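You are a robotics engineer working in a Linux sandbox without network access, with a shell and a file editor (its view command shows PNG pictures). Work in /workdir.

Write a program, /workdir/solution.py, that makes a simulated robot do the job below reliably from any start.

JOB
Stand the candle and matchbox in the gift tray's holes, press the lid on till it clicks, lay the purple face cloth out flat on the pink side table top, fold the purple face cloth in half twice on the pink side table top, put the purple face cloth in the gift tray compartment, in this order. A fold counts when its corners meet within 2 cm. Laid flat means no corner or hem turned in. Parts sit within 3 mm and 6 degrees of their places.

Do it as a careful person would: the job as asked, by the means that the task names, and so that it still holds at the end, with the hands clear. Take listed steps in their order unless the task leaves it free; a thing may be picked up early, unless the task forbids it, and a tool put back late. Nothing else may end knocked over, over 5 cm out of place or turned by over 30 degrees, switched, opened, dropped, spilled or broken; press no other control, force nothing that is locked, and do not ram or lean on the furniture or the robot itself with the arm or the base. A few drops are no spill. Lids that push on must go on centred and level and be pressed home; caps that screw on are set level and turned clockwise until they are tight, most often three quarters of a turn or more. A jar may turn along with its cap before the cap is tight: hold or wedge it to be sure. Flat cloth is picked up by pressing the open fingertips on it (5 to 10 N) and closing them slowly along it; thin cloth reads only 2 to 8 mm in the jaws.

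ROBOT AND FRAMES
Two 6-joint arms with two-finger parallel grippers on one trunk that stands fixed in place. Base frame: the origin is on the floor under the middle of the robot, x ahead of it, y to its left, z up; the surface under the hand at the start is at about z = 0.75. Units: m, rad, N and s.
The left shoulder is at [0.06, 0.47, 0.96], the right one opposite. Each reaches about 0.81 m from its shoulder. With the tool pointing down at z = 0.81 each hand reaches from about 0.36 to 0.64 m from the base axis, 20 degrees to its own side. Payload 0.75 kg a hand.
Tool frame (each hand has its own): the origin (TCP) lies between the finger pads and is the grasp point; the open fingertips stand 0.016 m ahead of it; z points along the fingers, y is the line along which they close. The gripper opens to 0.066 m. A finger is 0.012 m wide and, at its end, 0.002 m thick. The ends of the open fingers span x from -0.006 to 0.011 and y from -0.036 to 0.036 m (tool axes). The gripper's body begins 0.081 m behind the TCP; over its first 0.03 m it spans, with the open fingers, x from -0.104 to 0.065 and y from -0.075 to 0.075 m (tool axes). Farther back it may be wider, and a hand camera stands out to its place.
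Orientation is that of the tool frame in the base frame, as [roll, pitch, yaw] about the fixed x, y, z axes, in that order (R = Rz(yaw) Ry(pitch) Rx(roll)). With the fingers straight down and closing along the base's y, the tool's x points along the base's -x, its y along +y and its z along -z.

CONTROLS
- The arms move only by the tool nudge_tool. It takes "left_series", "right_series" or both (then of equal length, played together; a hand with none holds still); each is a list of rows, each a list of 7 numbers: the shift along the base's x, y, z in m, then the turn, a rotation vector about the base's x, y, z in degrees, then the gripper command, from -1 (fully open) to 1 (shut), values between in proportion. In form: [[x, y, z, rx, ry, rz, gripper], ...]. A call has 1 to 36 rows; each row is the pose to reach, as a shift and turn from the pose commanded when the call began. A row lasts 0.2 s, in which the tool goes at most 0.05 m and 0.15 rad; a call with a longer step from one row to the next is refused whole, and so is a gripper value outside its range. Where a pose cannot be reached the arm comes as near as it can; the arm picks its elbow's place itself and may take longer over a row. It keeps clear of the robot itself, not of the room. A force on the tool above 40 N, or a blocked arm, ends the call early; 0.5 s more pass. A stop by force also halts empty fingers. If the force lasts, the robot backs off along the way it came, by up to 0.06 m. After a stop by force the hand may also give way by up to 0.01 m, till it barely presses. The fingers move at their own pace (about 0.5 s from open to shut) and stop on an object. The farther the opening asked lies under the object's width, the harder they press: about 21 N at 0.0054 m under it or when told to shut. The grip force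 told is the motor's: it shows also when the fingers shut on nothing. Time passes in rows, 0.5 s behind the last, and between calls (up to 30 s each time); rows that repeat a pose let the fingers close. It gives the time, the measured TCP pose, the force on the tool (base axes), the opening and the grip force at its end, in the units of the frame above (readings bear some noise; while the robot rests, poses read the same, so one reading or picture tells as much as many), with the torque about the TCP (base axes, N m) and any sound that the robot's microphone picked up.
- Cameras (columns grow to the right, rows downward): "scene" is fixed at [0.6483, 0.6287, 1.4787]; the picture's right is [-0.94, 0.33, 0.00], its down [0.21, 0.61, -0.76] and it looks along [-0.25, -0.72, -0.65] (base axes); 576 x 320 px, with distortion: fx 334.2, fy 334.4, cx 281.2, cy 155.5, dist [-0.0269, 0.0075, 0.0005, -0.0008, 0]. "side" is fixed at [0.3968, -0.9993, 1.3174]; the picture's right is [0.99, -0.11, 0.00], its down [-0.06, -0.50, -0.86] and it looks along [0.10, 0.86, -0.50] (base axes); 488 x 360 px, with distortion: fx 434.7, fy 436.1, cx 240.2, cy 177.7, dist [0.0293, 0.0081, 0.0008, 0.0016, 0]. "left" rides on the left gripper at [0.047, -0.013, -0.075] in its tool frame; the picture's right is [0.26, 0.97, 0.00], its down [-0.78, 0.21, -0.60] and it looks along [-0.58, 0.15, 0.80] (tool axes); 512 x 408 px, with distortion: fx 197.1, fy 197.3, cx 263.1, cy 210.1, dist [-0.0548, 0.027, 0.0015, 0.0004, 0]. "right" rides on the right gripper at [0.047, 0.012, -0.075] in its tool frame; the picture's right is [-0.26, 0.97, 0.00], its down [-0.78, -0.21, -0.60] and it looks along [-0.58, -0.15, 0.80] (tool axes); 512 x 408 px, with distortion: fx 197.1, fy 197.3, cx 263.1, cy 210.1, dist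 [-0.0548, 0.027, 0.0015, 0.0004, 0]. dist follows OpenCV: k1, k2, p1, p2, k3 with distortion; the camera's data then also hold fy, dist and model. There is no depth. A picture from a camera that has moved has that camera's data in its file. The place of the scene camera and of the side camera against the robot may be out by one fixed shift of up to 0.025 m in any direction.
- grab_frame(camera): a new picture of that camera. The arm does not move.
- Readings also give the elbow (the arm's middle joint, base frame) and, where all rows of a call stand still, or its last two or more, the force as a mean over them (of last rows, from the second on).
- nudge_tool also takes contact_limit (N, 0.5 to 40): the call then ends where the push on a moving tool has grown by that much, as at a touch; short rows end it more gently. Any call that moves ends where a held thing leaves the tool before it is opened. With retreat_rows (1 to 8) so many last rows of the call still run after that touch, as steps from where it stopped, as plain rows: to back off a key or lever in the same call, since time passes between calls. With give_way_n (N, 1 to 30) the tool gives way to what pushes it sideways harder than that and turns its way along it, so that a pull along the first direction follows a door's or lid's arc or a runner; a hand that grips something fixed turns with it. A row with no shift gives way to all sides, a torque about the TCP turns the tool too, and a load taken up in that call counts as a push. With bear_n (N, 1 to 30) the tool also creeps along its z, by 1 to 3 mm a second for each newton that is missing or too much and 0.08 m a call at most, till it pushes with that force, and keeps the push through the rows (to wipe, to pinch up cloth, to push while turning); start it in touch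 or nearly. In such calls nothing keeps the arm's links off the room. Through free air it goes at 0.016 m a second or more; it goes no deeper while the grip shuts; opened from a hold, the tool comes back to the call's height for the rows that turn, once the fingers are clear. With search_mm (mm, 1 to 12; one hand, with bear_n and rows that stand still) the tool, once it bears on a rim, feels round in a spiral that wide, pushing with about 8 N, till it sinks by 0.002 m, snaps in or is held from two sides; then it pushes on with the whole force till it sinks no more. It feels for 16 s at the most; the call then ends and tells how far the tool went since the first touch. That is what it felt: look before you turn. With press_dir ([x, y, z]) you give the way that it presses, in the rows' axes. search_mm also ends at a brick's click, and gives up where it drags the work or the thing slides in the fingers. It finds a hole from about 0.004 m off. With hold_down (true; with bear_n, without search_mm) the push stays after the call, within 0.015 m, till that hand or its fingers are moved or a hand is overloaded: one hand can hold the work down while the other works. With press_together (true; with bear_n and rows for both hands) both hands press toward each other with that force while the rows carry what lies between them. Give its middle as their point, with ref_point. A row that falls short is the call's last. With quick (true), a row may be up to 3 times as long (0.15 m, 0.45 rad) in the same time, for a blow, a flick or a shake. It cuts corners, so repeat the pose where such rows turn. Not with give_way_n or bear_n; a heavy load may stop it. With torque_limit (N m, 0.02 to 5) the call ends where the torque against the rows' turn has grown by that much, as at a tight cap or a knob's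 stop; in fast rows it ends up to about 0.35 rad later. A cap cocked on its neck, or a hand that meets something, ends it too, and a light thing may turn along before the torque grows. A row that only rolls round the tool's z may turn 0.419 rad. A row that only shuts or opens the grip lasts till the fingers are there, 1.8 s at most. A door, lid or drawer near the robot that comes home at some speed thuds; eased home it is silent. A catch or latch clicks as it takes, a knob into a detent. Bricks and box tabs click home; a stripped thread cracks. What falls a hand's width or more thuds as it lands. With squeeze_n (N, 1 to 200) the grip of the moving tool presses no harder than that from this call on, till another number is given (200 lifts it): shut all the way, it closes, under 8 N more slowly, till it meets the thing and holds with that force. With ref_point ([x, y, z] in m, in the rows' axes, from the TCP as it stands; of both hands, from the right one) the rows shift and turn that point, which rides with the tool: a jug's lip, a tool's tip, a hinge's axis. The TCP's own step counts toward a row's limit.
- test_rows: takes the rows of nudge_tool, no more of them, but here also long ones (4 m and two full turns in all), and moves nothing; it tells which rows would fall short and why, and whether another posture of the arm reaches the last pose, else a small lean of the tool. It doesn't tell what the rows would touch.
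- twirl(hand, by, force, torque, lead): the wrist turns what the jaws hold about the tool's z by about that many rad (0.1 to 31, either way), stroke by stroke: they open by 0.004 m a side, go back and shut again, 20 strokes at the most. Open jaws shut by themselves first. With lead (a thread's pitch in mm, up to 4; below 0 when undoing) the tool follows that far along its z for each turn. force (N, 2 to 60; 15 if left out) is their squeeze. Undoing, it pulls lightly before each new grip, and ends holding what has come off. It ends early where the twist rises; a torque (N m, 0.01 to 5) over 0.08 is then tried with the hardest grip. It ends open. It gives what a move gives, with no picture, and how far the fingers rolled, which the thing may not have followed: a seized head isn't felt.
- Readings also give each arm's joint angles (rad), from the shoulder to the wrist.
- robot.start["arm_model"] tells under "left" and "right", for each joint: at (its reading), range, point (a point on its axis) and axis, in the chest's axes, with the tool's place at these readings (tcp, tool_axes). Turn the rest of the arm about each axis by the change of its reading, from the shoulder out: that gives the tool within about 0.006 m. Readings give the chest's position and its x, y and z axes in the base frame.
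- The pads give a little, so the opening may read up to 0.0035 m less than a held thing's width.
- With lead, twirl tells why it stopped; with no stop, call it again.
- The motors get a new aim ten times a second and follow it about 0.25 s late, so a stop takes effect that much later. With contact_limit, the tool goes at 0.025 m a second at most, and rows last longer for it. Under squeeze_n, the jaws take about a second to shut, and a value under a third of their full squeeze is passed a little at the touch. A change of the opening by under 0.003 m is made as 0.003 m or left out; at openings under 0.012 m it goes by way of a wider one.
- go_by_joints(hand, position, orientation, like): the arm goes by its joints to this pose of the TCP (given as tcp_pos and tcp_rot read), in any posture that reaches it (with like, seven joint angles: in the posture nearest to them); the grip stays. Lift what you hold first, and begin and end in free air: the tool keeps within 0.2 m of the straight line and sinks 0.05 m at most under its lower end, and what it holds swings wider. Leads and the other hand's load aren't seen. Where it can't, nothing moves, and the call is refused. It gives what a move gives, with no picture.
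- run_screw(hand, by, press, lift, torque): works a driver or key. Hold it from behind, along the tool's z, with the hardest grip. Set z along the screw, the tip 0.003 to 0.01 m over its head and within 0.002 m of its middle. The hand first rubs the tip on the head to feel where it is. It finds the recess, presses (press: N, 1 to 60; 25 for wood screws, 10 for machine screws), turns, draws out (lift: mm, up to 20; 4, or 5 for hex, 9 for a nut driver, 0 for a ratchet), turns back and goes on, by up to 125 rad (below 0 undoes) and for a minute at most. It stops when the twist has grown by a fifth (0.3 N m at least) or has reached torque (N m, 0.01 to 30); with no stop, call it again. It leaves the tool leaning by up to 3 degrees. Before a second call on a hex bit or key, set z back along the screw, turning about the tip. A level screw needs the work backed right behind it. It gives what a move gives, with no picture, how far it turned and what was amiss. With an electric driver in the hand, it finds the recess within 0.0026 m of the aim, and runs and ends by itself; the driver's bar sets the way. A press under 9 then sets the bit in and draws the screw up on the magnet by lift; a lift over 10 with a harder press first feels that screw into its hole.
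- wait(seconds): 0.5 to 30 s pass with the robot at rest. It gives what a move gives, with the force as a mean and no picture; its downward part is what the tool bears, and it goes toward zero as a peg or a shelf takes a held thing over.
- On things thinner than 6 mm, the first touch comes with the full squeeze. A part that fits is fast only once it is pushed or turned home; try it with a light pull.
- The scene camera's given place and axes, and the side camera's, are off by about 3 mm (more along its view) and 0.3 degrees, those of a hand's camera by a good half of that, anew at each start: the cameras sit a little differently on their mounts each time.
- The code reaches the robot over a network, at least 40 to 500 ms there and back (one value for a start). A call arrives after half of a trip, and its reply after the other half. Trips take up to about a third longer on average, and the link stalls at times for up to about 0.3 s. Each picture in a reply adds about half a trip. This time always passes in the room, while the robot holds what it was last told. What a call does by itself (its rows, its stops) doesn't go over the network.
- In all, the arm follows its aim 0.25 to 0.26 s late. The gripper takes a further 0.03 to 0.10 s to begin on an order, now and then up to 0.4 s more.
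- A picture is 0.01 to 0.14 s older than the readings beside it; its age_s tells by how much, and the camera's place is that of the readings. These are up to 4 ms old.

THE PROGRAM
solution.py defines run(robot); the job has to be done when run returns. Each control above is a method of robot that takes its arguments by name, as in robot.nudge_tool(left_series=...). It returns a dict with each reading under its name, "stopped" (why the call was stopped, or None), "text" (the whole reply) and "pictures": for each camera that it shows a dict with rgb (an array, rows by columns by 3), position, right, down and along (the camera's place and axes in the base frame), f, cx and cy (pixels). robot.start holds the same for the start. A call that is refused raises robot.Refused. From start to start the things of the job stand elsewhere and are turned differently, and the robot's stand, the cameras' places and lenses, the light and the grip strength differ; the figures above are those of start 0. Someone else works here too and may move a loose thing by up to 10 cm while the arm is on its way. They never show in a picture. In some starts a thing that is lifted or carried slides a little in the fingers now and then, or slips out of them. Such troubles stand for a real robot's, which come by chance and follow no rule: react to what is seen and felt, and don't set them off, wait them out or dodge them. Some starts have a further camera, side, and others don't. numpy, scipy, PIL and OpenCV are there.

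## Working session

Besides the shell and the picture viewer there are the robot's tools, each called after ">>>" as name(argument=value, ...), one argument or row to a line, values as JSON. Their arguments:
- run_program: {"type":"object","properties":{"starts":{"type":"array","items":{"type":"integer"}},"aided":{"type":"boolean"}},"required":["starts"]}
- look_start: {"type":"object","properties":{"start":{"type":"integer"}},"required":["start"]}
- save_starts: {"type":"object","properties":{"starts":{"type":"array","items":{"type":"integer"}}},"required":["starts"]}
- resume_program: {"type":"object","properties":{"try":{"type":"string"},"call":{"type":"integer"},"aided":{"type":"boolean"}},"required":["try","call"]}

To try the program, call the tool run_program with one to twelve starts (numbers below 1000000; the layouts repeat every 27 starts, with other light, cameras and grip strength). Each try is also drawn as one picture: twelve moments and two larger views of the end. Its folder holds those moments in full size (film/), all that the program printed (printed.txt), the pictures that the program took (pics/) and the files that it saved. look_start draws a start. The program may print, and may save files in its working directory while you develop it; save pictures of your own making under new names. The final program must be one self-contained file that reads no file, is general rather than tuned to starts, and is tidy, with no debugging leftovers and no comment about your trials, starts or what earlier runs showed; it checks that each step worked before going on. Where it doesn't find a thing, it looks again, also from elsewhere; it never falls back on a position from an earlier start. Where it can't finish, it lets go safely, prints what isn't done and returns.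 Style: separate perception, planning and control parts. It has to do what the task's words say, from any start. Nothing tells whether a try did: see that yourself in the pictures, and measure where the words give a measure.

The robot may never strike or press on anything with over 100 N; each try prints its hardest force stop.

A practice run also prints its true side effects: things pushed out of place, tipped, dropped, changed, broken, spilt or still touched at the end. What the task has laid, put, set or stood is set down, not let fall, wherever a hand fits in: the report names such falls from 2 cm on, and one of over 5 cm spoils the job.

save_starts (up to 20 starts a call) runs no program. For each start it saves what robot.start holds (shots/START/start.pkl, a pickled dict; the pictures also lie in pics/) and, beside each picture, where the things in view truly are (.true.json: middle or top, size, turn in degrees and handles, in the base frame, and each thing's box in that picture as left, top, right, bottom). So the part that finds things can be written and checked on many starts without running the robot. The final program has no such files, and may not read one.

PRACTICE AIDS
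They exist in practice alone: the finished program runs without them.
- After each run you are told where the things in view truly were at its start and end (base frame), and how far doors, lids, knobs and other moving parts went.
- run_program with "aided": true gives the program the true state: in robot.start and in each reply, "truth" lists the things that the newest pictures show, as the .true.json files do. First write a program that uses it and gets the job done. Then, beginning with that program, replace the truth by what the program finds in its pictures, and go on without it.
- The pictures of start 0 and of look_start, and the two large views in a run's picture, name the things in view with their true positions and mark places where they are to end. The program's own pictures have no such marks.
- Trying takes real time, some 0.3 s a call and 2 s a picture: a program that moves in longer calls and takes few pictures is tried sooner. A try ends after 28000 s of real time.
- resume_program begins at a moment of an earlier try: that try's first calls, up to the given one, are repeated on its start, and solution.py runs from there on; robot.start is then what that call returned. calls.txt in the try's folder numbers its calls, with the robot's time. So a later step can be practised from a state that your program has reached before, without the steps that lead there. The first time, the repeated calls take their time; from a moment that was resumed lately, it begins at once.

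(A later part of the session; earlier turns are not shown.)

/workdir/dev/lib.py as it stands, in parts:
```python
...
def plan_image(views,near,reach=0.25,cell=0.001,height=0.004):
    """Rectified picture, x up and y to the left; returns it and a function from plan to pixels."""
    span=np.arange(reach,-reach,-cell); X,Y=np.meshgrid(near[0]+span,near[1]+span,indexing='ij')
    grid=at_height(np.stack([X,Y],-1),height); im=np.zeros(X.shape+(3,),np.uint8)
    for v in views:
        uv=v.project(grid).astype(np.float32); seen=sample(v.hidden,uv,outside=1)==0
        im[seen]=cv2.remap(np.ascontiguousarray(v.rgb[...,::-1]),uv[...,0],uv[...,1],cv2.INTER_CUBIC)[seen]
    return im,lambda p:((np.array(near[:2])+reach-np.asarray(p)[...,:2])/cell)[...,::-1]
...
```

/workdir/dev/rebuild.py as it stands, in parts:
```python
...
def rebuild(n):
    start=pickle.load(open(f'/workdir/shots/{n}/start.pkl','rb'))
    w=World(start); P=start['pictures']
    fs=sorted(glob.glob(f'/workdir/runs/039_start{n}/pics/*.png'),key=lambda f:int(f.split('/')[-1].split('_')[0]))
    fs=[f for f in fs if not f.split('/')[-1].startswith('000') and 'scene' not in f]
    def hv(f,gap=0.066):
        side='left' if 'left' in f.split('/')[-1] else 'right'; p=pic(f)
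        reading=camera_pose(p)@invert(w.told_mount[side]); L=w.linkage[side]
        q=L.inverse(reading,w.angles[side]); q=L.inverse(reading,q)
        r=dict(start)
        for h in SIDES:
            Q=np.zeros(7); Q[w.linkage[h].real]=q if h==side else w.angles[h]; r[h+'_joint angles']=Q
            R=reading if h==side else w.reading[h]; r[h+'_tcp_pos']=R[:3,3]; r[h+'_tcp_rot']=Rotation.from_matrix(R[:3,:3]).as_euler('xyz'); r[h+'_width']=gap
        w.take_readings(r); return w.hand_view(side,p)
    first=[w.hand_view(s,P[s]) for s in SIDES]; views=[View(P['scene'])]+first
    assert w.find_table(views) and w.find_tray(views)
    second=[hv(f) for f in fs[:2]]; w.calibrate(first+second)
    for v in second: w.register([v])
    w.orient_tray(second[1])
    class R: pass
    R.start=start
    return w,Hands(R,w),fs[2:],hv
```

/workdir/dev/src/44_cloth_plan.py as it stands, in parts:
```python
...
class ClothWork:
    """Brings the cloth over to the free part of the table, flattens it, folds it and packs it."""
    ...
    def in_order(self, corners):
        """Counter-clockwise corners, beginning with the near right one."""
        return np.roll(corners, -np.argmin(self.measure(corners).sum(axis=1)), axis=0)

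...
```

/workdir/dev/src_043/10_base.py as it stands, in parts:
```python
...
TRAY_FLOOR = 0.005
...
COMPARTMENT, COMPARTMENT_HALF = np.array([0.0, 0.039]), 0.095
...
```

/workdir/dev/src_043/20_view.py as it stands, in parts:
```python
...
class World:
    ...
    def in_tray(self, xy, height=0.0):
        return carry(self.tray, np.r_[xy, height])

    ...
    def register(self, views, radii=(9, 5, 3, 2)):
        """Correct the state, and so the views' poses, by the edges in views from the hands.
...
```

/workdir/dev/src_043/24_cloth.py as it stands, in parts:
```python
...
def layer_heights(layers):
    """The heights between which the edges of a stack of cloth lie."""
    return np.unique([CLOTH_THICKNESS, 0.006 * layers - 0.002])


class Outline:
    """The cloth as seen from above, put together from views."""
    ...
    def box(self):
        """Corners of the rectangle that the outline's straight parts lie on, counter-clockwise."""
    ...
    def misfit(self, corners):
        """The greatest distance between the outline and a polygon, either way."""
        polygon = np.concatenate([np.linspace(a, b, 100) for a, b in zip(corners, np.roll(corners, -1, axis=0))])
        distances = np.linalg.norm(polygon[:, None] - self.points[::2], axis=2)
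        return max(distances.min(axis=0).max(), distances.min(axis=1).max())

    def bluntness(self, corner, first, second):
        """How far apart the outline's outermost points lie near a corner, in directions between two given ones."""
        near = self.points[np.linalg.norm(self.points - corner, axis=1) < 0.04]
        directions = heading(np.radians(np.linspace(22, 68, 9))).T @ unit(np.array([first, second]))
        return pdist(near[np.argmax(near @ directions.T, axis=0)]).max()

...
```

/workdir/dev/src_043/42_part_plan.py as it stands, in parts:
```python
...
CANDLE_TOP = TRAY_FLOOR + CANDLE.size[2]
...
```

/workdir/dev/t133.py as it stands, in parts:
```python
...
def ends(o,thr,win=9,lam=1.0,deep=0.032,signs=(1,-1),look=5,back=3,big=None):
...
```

View /tmp/a157.png

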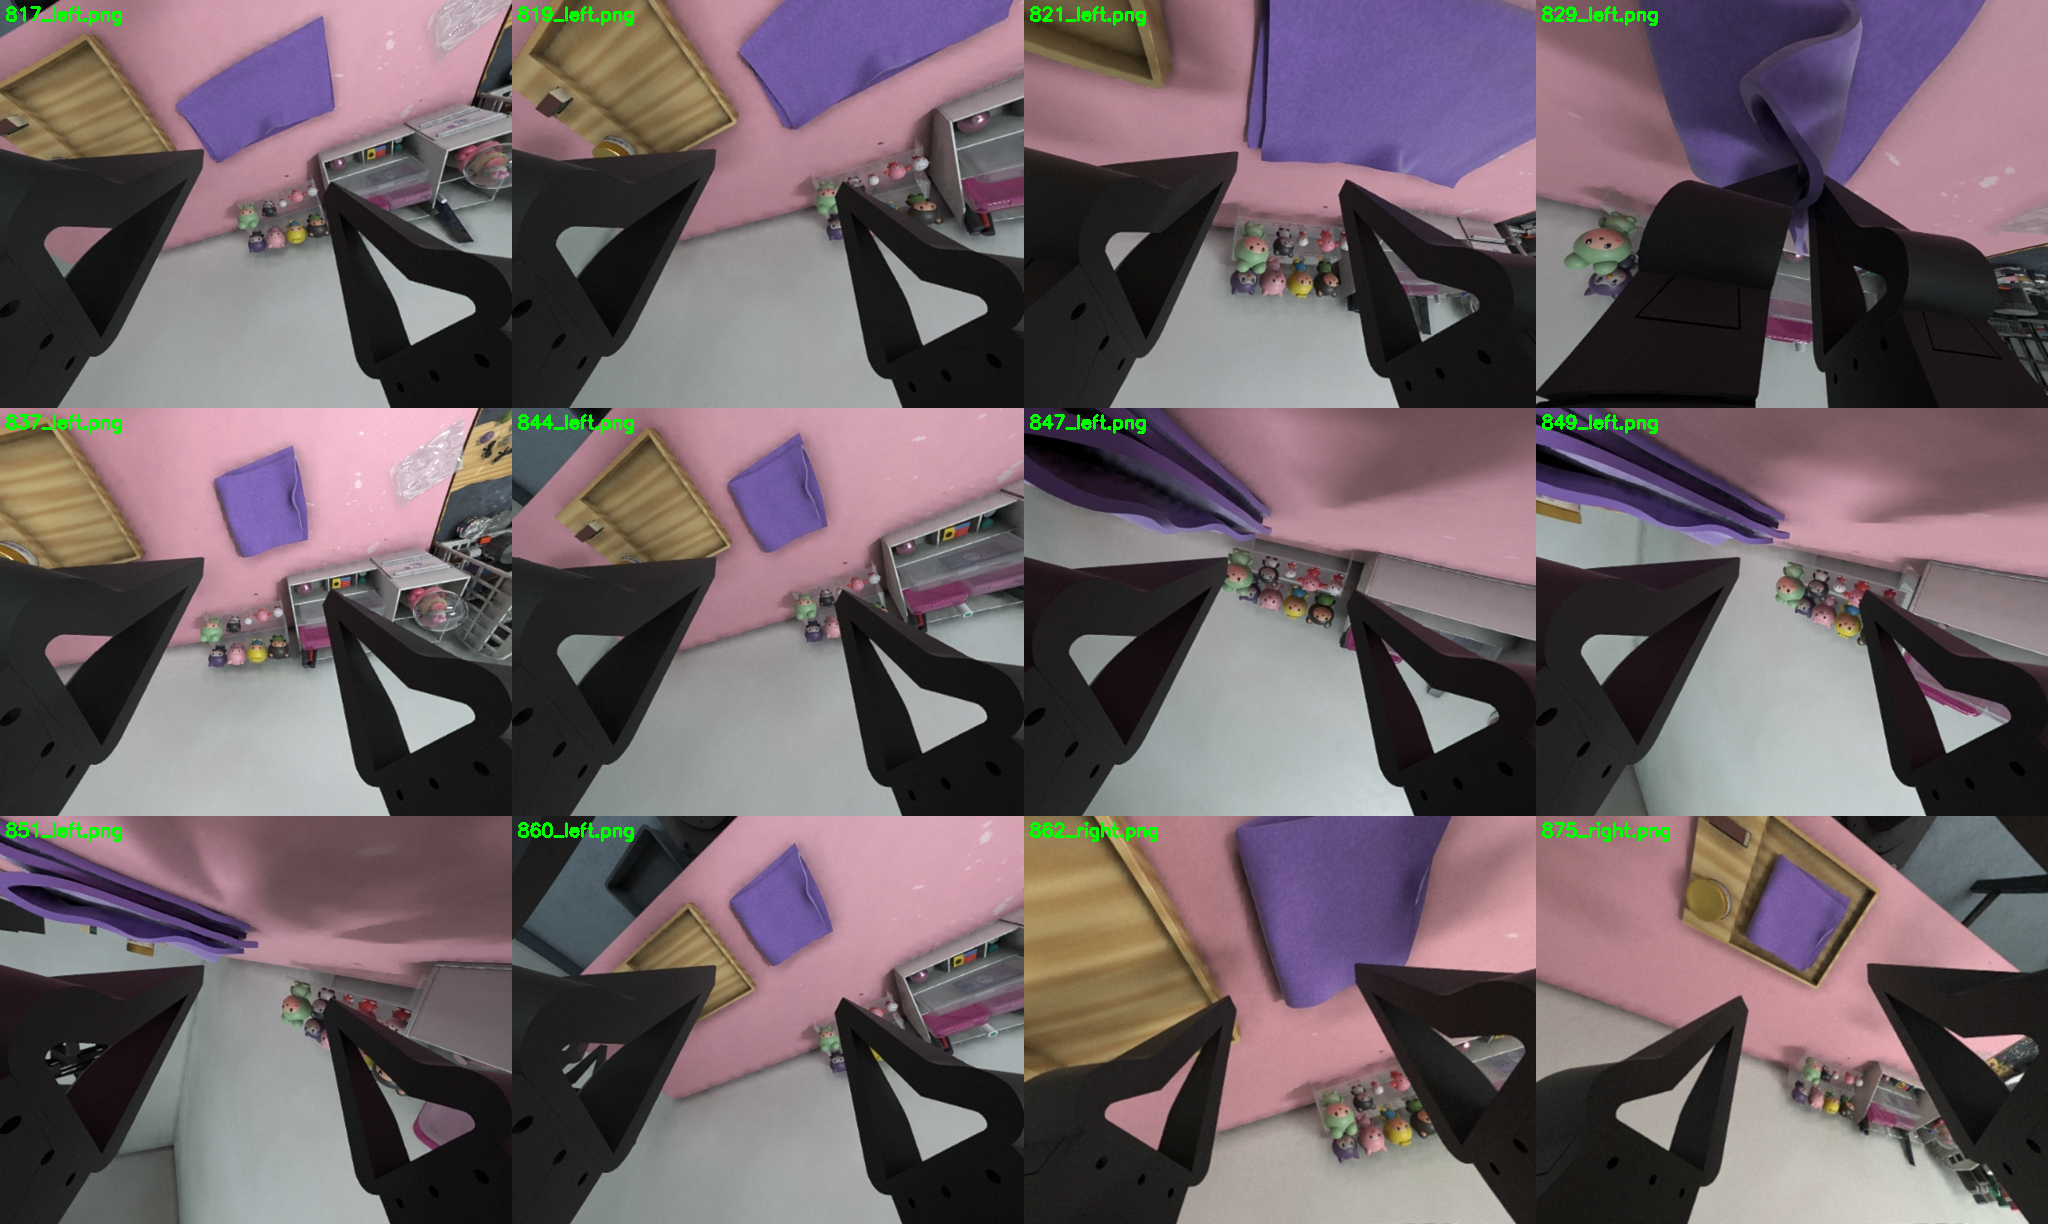

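>>> save_starts(
  starts=[155,156,157,158,159,160,161,162,163,164,165,166,143,144,146,147,148,151,152,153],
)

```text
shots/155: start.pkl, pics/000_scene.true.json, pics/000_right.true.json, pics/000_left.true.json, pics/000_side.true.json
shots/156: start.pkl, pics/000_scene.true.json, pics/000_right.true.json, pics/000_left.true.json, pics/000_side.true.json
shots/157: start.pkl, pics/000_scene.true.json, pics/000_right.true.json, pics/000_left.true.json, pics/000_side.true.json
shots/158: start.pkl, pics/000_scene.true.json, pics/000_right.true.json, pics/000_left.true.json, pics/000_side.true.json
shots/159: start.pkl, pics/000_scene.true.json, pics/000_right.true.json, pics/000_left.true.json, pics/000_side.true.json
shots/160: start.pkl, pics/000_scene.true.json, pics/000_right.true.json, pics/000_left.true.json, pics/000_side.true.json
shots/161: start.pkl, pics/000_scene.true.json, pics/000_right.true.json, pics/000_left.true.json, pics/000_side.true.json
shots/162: start.pkl, pics/000_scene.true.json, pics/000_right.true.json, pics/000_left.true.json, pics/000_side.true.json
shots/163: start.pkl, pics/000_scene.true.json, pics/000_right.true.json, pics/000_left.true.json, pics/000_side.true.json
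shots/164: start.pkl, pics/000_scene.true.json, pics/000_right.true.json, pics/000_left.true.json, pics/000_side.true.json
shots/165: start.pkl, pics/000_scene.true.json, pics/000_right.true.json, pics/000_left.true.json, pics/000_side.true.json
shots/166: start.pkl, pics/000_scene.true.json, pics/000_right.true.json, pics/000_left.true.json, pics/000_side.true.json
shots/143: start.pkl, pics/000_scene.true.json, pics/000_right.true.json, pics/000_left.true.json, pics/000_side.true.json
shots/144: start.pkl, pics/000_scene.true.json, pics/000_right.true.json, pics/000_left.true.json, pics/000_side.true.json
shots/146: start.pkl, pics/000_scene.true.json, pics/000_right.true.json, pics/000_left.true.json, pics/000_side.true.json
shots/147: start.pkl, pics/000_scene.true.json, pics/000_right.true.json, pics/000_left.true.json, pics/000_side.true.json
shots/148: start.pkl, pics/000_scene.true.json, pics/000_right.true.json, pics/000_left.true.json, pics/000_side.true.json
shots/151: start.pkl, pics/000_scene.true.json, pics/000_right.true.json, pics/000_left.true.json, pics/000_side.true.json
shots/152: start.pkl, pics/000_scene.true.json, pics/000_right.true.json, pics/000_left.true.json, pics/000_side.true.json
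shots/153: start.pkl, pics/000_scene.true.json, pics/000_right.true.json, pics/000_left.true.json, pics/000_side.true.json
```

```bash
cd /workdir; sed -i "s#runs/039_start{n}#runs/{\"039\" if n<155 else \"043\"}_start{n}#" dev/rebuild.py; cat > /tmp/t6.py <<'E'
exec(open('/workdir/dev/rebuild.py').read())
np.set_printoptions(precision=3)
ims=[]
for n in [155,156,157,158,159,160,161,162,163,164,165,166,143,144,146,147,148,151,152,153]:
    w,h,fs,hv=rebuild(n); cw=ClothWork(h); w.hole_level=CANDLE_TOP
    for f in fs[:2]+fs[-3:]:
        v=hv(f); w.register([v])
    near=w.in_tray(COMPARTMENT)[:2]
    o=Outline([v],near,layer_heights(4)+TRAY_FLOOR); c=cw.in_order(o.box()); crease,loose,beside=c[1:]
    print(n,fs[-1].split('/')[-1],o.whole,np.linalg.norm(c-np.roll(c,-1,0),axis=1)*1e3//0.1/10,'mis %.1f blunt %.1f'%(1e3*o.misfit(c),1e3*o.bluntness(loose,loose-crease,loose-beside)),'area %.0f'%(o.area*1e6))
    im,f=plan_image([v],near,0.11,0.0006,0.022); im=np.uint8(np.clip(im*1.6,0,255)); cv2.putText(im,str(n),(5,20),0,0.7,(0,255,0),2); ims.append(im)
cv2.imwrite('/tmp/ends.png',np.vstack([np.hstack(ims[i:i+5]) for i in range(0,20,5)]))
E
python3 /tmp/t6.py; sed -n 100,165p dev/src/24_cloth.py
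```

```text
155 268_right.png True [132.8 140.3 136.7 135.2] mis 6.2 blunt 5.6 area 18432
156 259_right.png True [133.8 138.7 142.5 129.9] mis 5.0 blunt 3.4 area 18462
157 875_right.png True [135.3 132.7 147.8 133.1] mis 8.8 blunt 18.0 area 18631
158 703_right.png True [134.  147.2 140.  131. ] mis 8.1 blunt 5.6 area 18907
159 340_right.png True [132.9 138.4 135.2 130.1] mis 3.9 blunt 1.9 area 17929
160 692_right.png True [130.6 140.8 140.1 128.5] mis 4.2 blunt 5.4 area 18178
161 1011_right.png True [135.3 148.2 139.3 128.1] mis 6.8 blunt 4.4 area 18836
162 243_right.png True [134.8 137.1 135.1 130.7] mis 4.8 blunt 5.2 area 18022
163 529_right.png True [132.9 146.1 139.1 129.6] mis 6.1 blunt 2.6 area 18639
164 580_right.png True [136.1 142.3 144.1 131.6] mis 10.9 blunt 24.4 area 18915
165 799_right.png True [135.1 140.4 138.7 130. ] mis 8.3 blunt 13.5 area 18377
166 311_right.png True [133.4 136.6 141.4 132. ] mis 8.0 blunt 3.6 area 18394
143 250_right.png True [135.2 133.2 145.7 132.2] mis 13.2 blunt 8.9 area 18526
144 667_right.png True [134.4 139.4 138.7 134.1] mis 8.9 blunt 2.6 area 18580
146 401_right.png True [134.6 140.2 137.  132.4] mis 6.6 blunt 2.7 area 18404
147 775_right.png True [137.4 144.6 136.5 131.5] mis 8.6 blunt 1.7 area 18730
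148 1880_right.png True [133.7 147.6 135.4 128. ] mis 5.3 blunt 1.7 area 18393
151 286_right.png True [135.5 130.4 136.3 133.6] mis 5.6 blunt 8.1 area 17870
152 1489_right.png True [135.4 134.6 131.3 131.4] mis 4.9 blunt 2.7 area 17673
153 413_right.png True [133.6 143.2 136.6 132.1] mis 7.2 blunt 4.3 area 18508

    def misfit(self, corners):
        """The greatest distance between the outline and a polygon, either way."""
        polygon = np.concatenate([np.linspace(a, b, 100) for a, b in zip(corners, np.roll(corners, -1, axis=0))])
        distances = np.linalg.norm(polygon[:, None] - self.points[::2], axis=2)
        return max(distances.min(axis=0).max(), distances.min(axis=1).max())

    def bluntness(self, corner, first, second):
        """How far apart the outline's outermost points lie near a corner, in directions between two given ones."""
        near = self.points[np.linalg.norm(self.points - corner, axis=1) < 0.04]
        directions = heading(np.radians(np.linspace(22, 68, 9))).T @ unit(np.array([first, second]))
        return pdist(near[np.argmax(near @ directions.T, axis=0)]).max()

    def _find_corners(self):
        ahead, behind = (unit(np.roll(self.points, step, axis=0) - self.points) for step in (-16, 16))
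        convex = ahead[:, 0] * behind[:, 1] < ahead[:, 1] * behind[:, 0]
        sharpness = np.where(convex, np.sum(ahead * behind, axis=1), -1)
        peaks = (sharpness > -0.65) & (sharpness == maximum_filter1d(sharpness, 25, mode="wrap"))
        for index in np.flatnonzero(peaks):
            points, cut = np.roll(self.points, -index, axis=0), np.roll(self.cut, -index)
            if not cut[np.arange(-15, 15)].any():
                yield self._corner(points, cut)

    def _corner(self, points, cut):
        """The corner at the first point of an outline, and how much it differs from a cloth's own."""
        lines, bends = [], []
        for side in (points, points[::-1]):
            middle = side[6:34].mean(axis=0)
            _, spread, axes = np.linalg.svd(side[6:34] - middle)
            lines.append((middle, axes[0] * np.sign(axes[0] @ (middle - points[0]))))
            bends.append(spread[1] / np.sqrt(28))
        (first, along), (second, other) = lines
        point = crossing(first, along, second, other)
        blunt = np.linalg.norm(points - point, axis=1).min()
        point = point if blunt < 0.006 else points[0]
        runs = []
        for side, (middle, direction) in zip((points, points[::-1]), lines):
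            offsets = side[6:300] - point
            astray = np.abs(offsets @ left_of(direction)) > 0.003 + 0.12 * (offsets @ direction)
            runs.append(direction * max(0.01, offsets[np.argmax(np.r_[astray[1:], True])] @ direction))
        inside = point + np.mgrid[0.006:0.04:0.002, 0.006:0.04:0.002].reshape(2, -1).T @ [along, other]
        shading = np.std(sample(self.light, (inside - self.origin) / self.CELL))
        skew = abs(np.arcsin(along @ other))
        doubt = skew / 0.2 + blunt / 0.003 + sum(bends) / 0.001 + shading / 0.08
        return Corner(point, np.array(runs), doubt)


def hem_tips(view, point, angles):
    """How much each pixel looks like the tip of a hem: bluer than its surroundings at these angles from the left."""
    blueness = np.clip(view.colour[1], 0, 0.5)
    axes = np.array([np.r_[left_of(point - view.pose[:3, 3]), 0], UP])
    steps = view.project(point + 0.004 * heading(angles).T @ axes) - view.project(point)
    around = [cv2.warpAffine(blueness, np.c_[np.eye(2), -step], blueness.shape[::-1]) for step in steps]
    return blueness - np.max(around, axis=0)


def layer_ends(views, corner, middle):
    """Where the layers of a folded cloth end near a corner: the points at which all low views show the tip of a hem."""
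    centre = at_height(corner + 0.2 * (middle - corner), 0.018)
    grid = centre + np.moveaxis(np.mgrid[-34:35, -34:35, -21:22], 0, -1) / 1000
    pixels, ends = [view.project(grid) for view in views], []
    for angles in np.radians(np.linspace([-20, 20], [90, -90], 8).T):
        tips = [sample(hem_tips(view, centre, angles), uv) for view, uv in zip(views, pixels)]
        agreed = 0.9 * np.min(tips, axis=0) + 0.1 * np.mean(tips, axis=0)
        ends.append(grid[(agreed > 0.1) & (agreed == maximum_filter(agreed, 13))])
    return np.concatenate(ends)
```

View /tmp/ends.png

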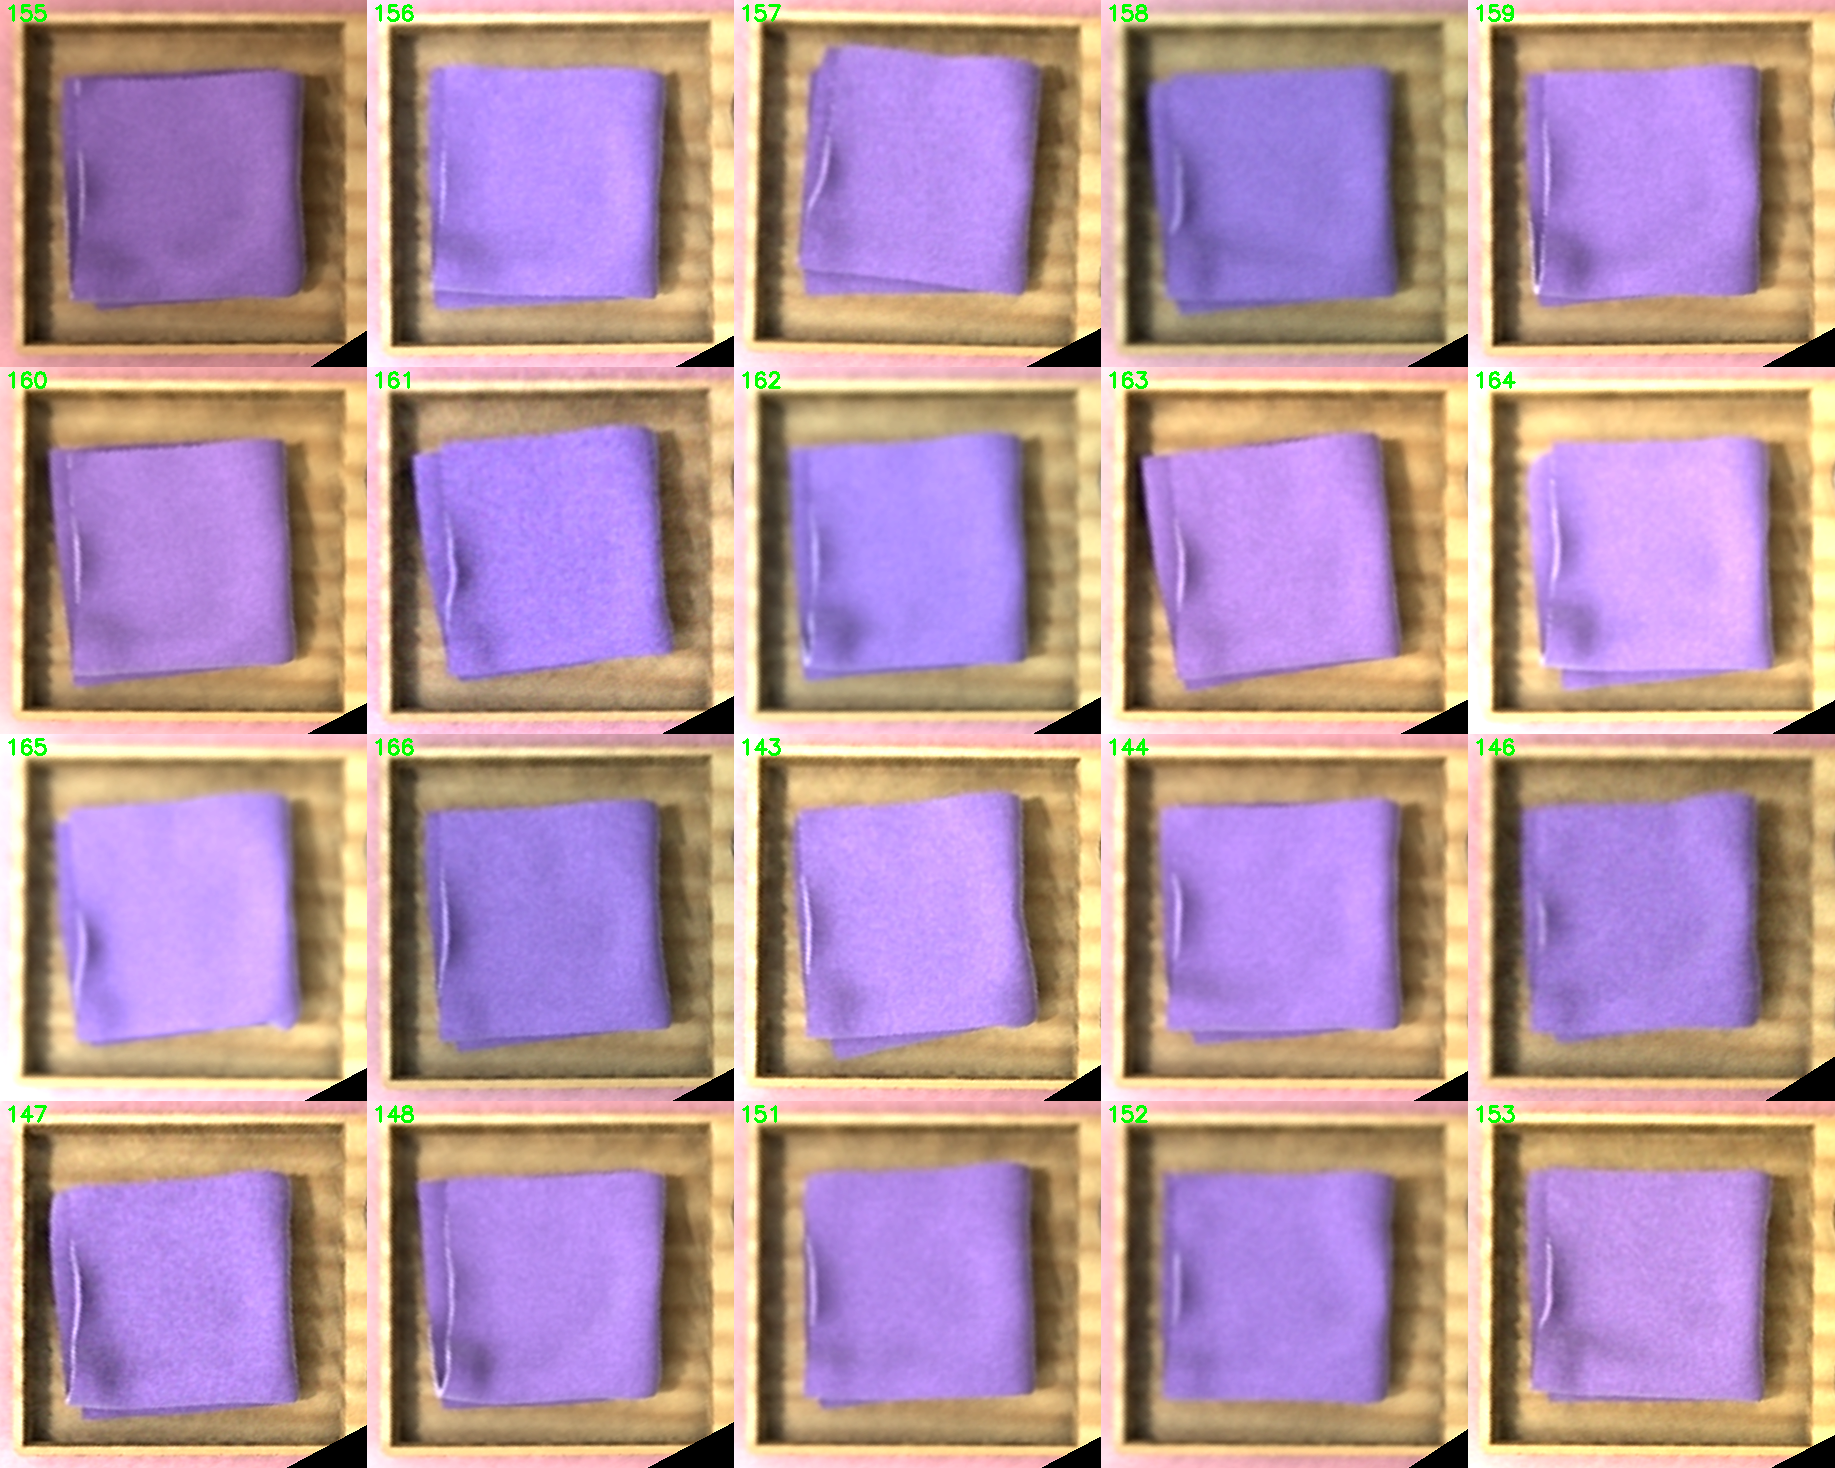

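```bash
cd /workdir; cmp solution.py runs/043_start166/solution.py && echo same; grep -n "open(\|pickle\|truth\|import os" solution.py; python3 - <<'E'
import cv2,glob,numpy as np
ims=[]
for n in range(155,167):
    im=cv2.imread(f'/workdir/runs/043_start{n}/film.png')[620:980,0:640]; im=cv2.resize(im,(480,270),interpolation=cv2.INTER_AREA); cv2.putText(im,str(n),(5,20),0,0.7,(0,0,255),2); ims.append(im)
cv2.imwrite('/tmp/last.png',np.vstack([np.hstack(ims[i:i+4]) for i in range(0,12,4)]))
E
```

```text
same
```

View /tmp/last.png

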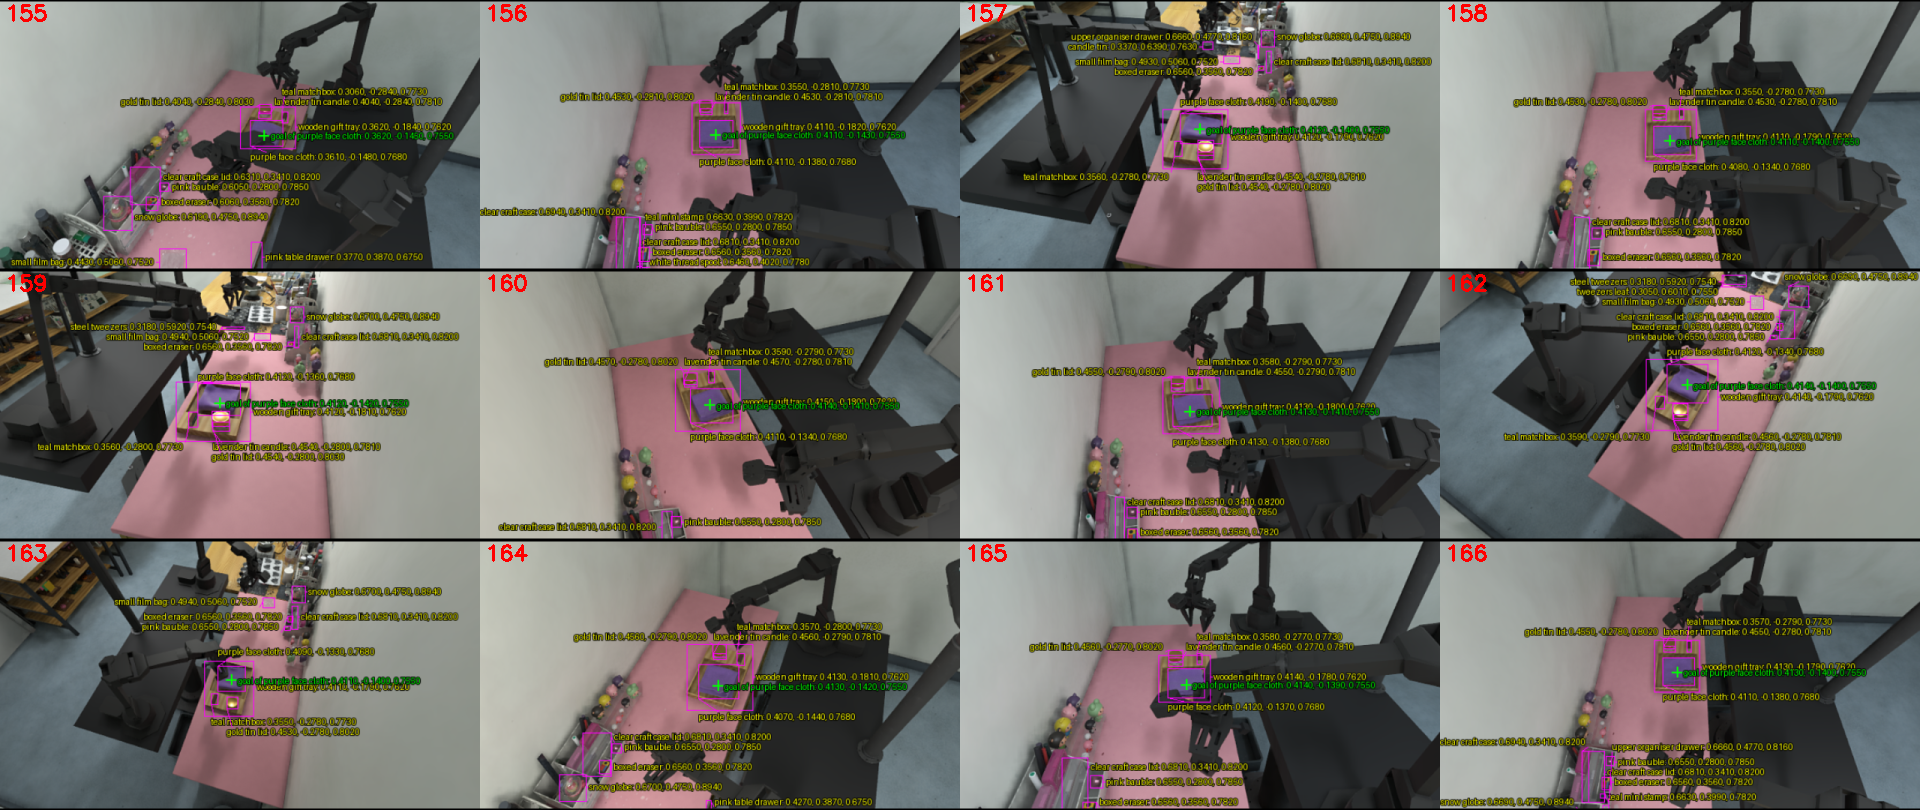

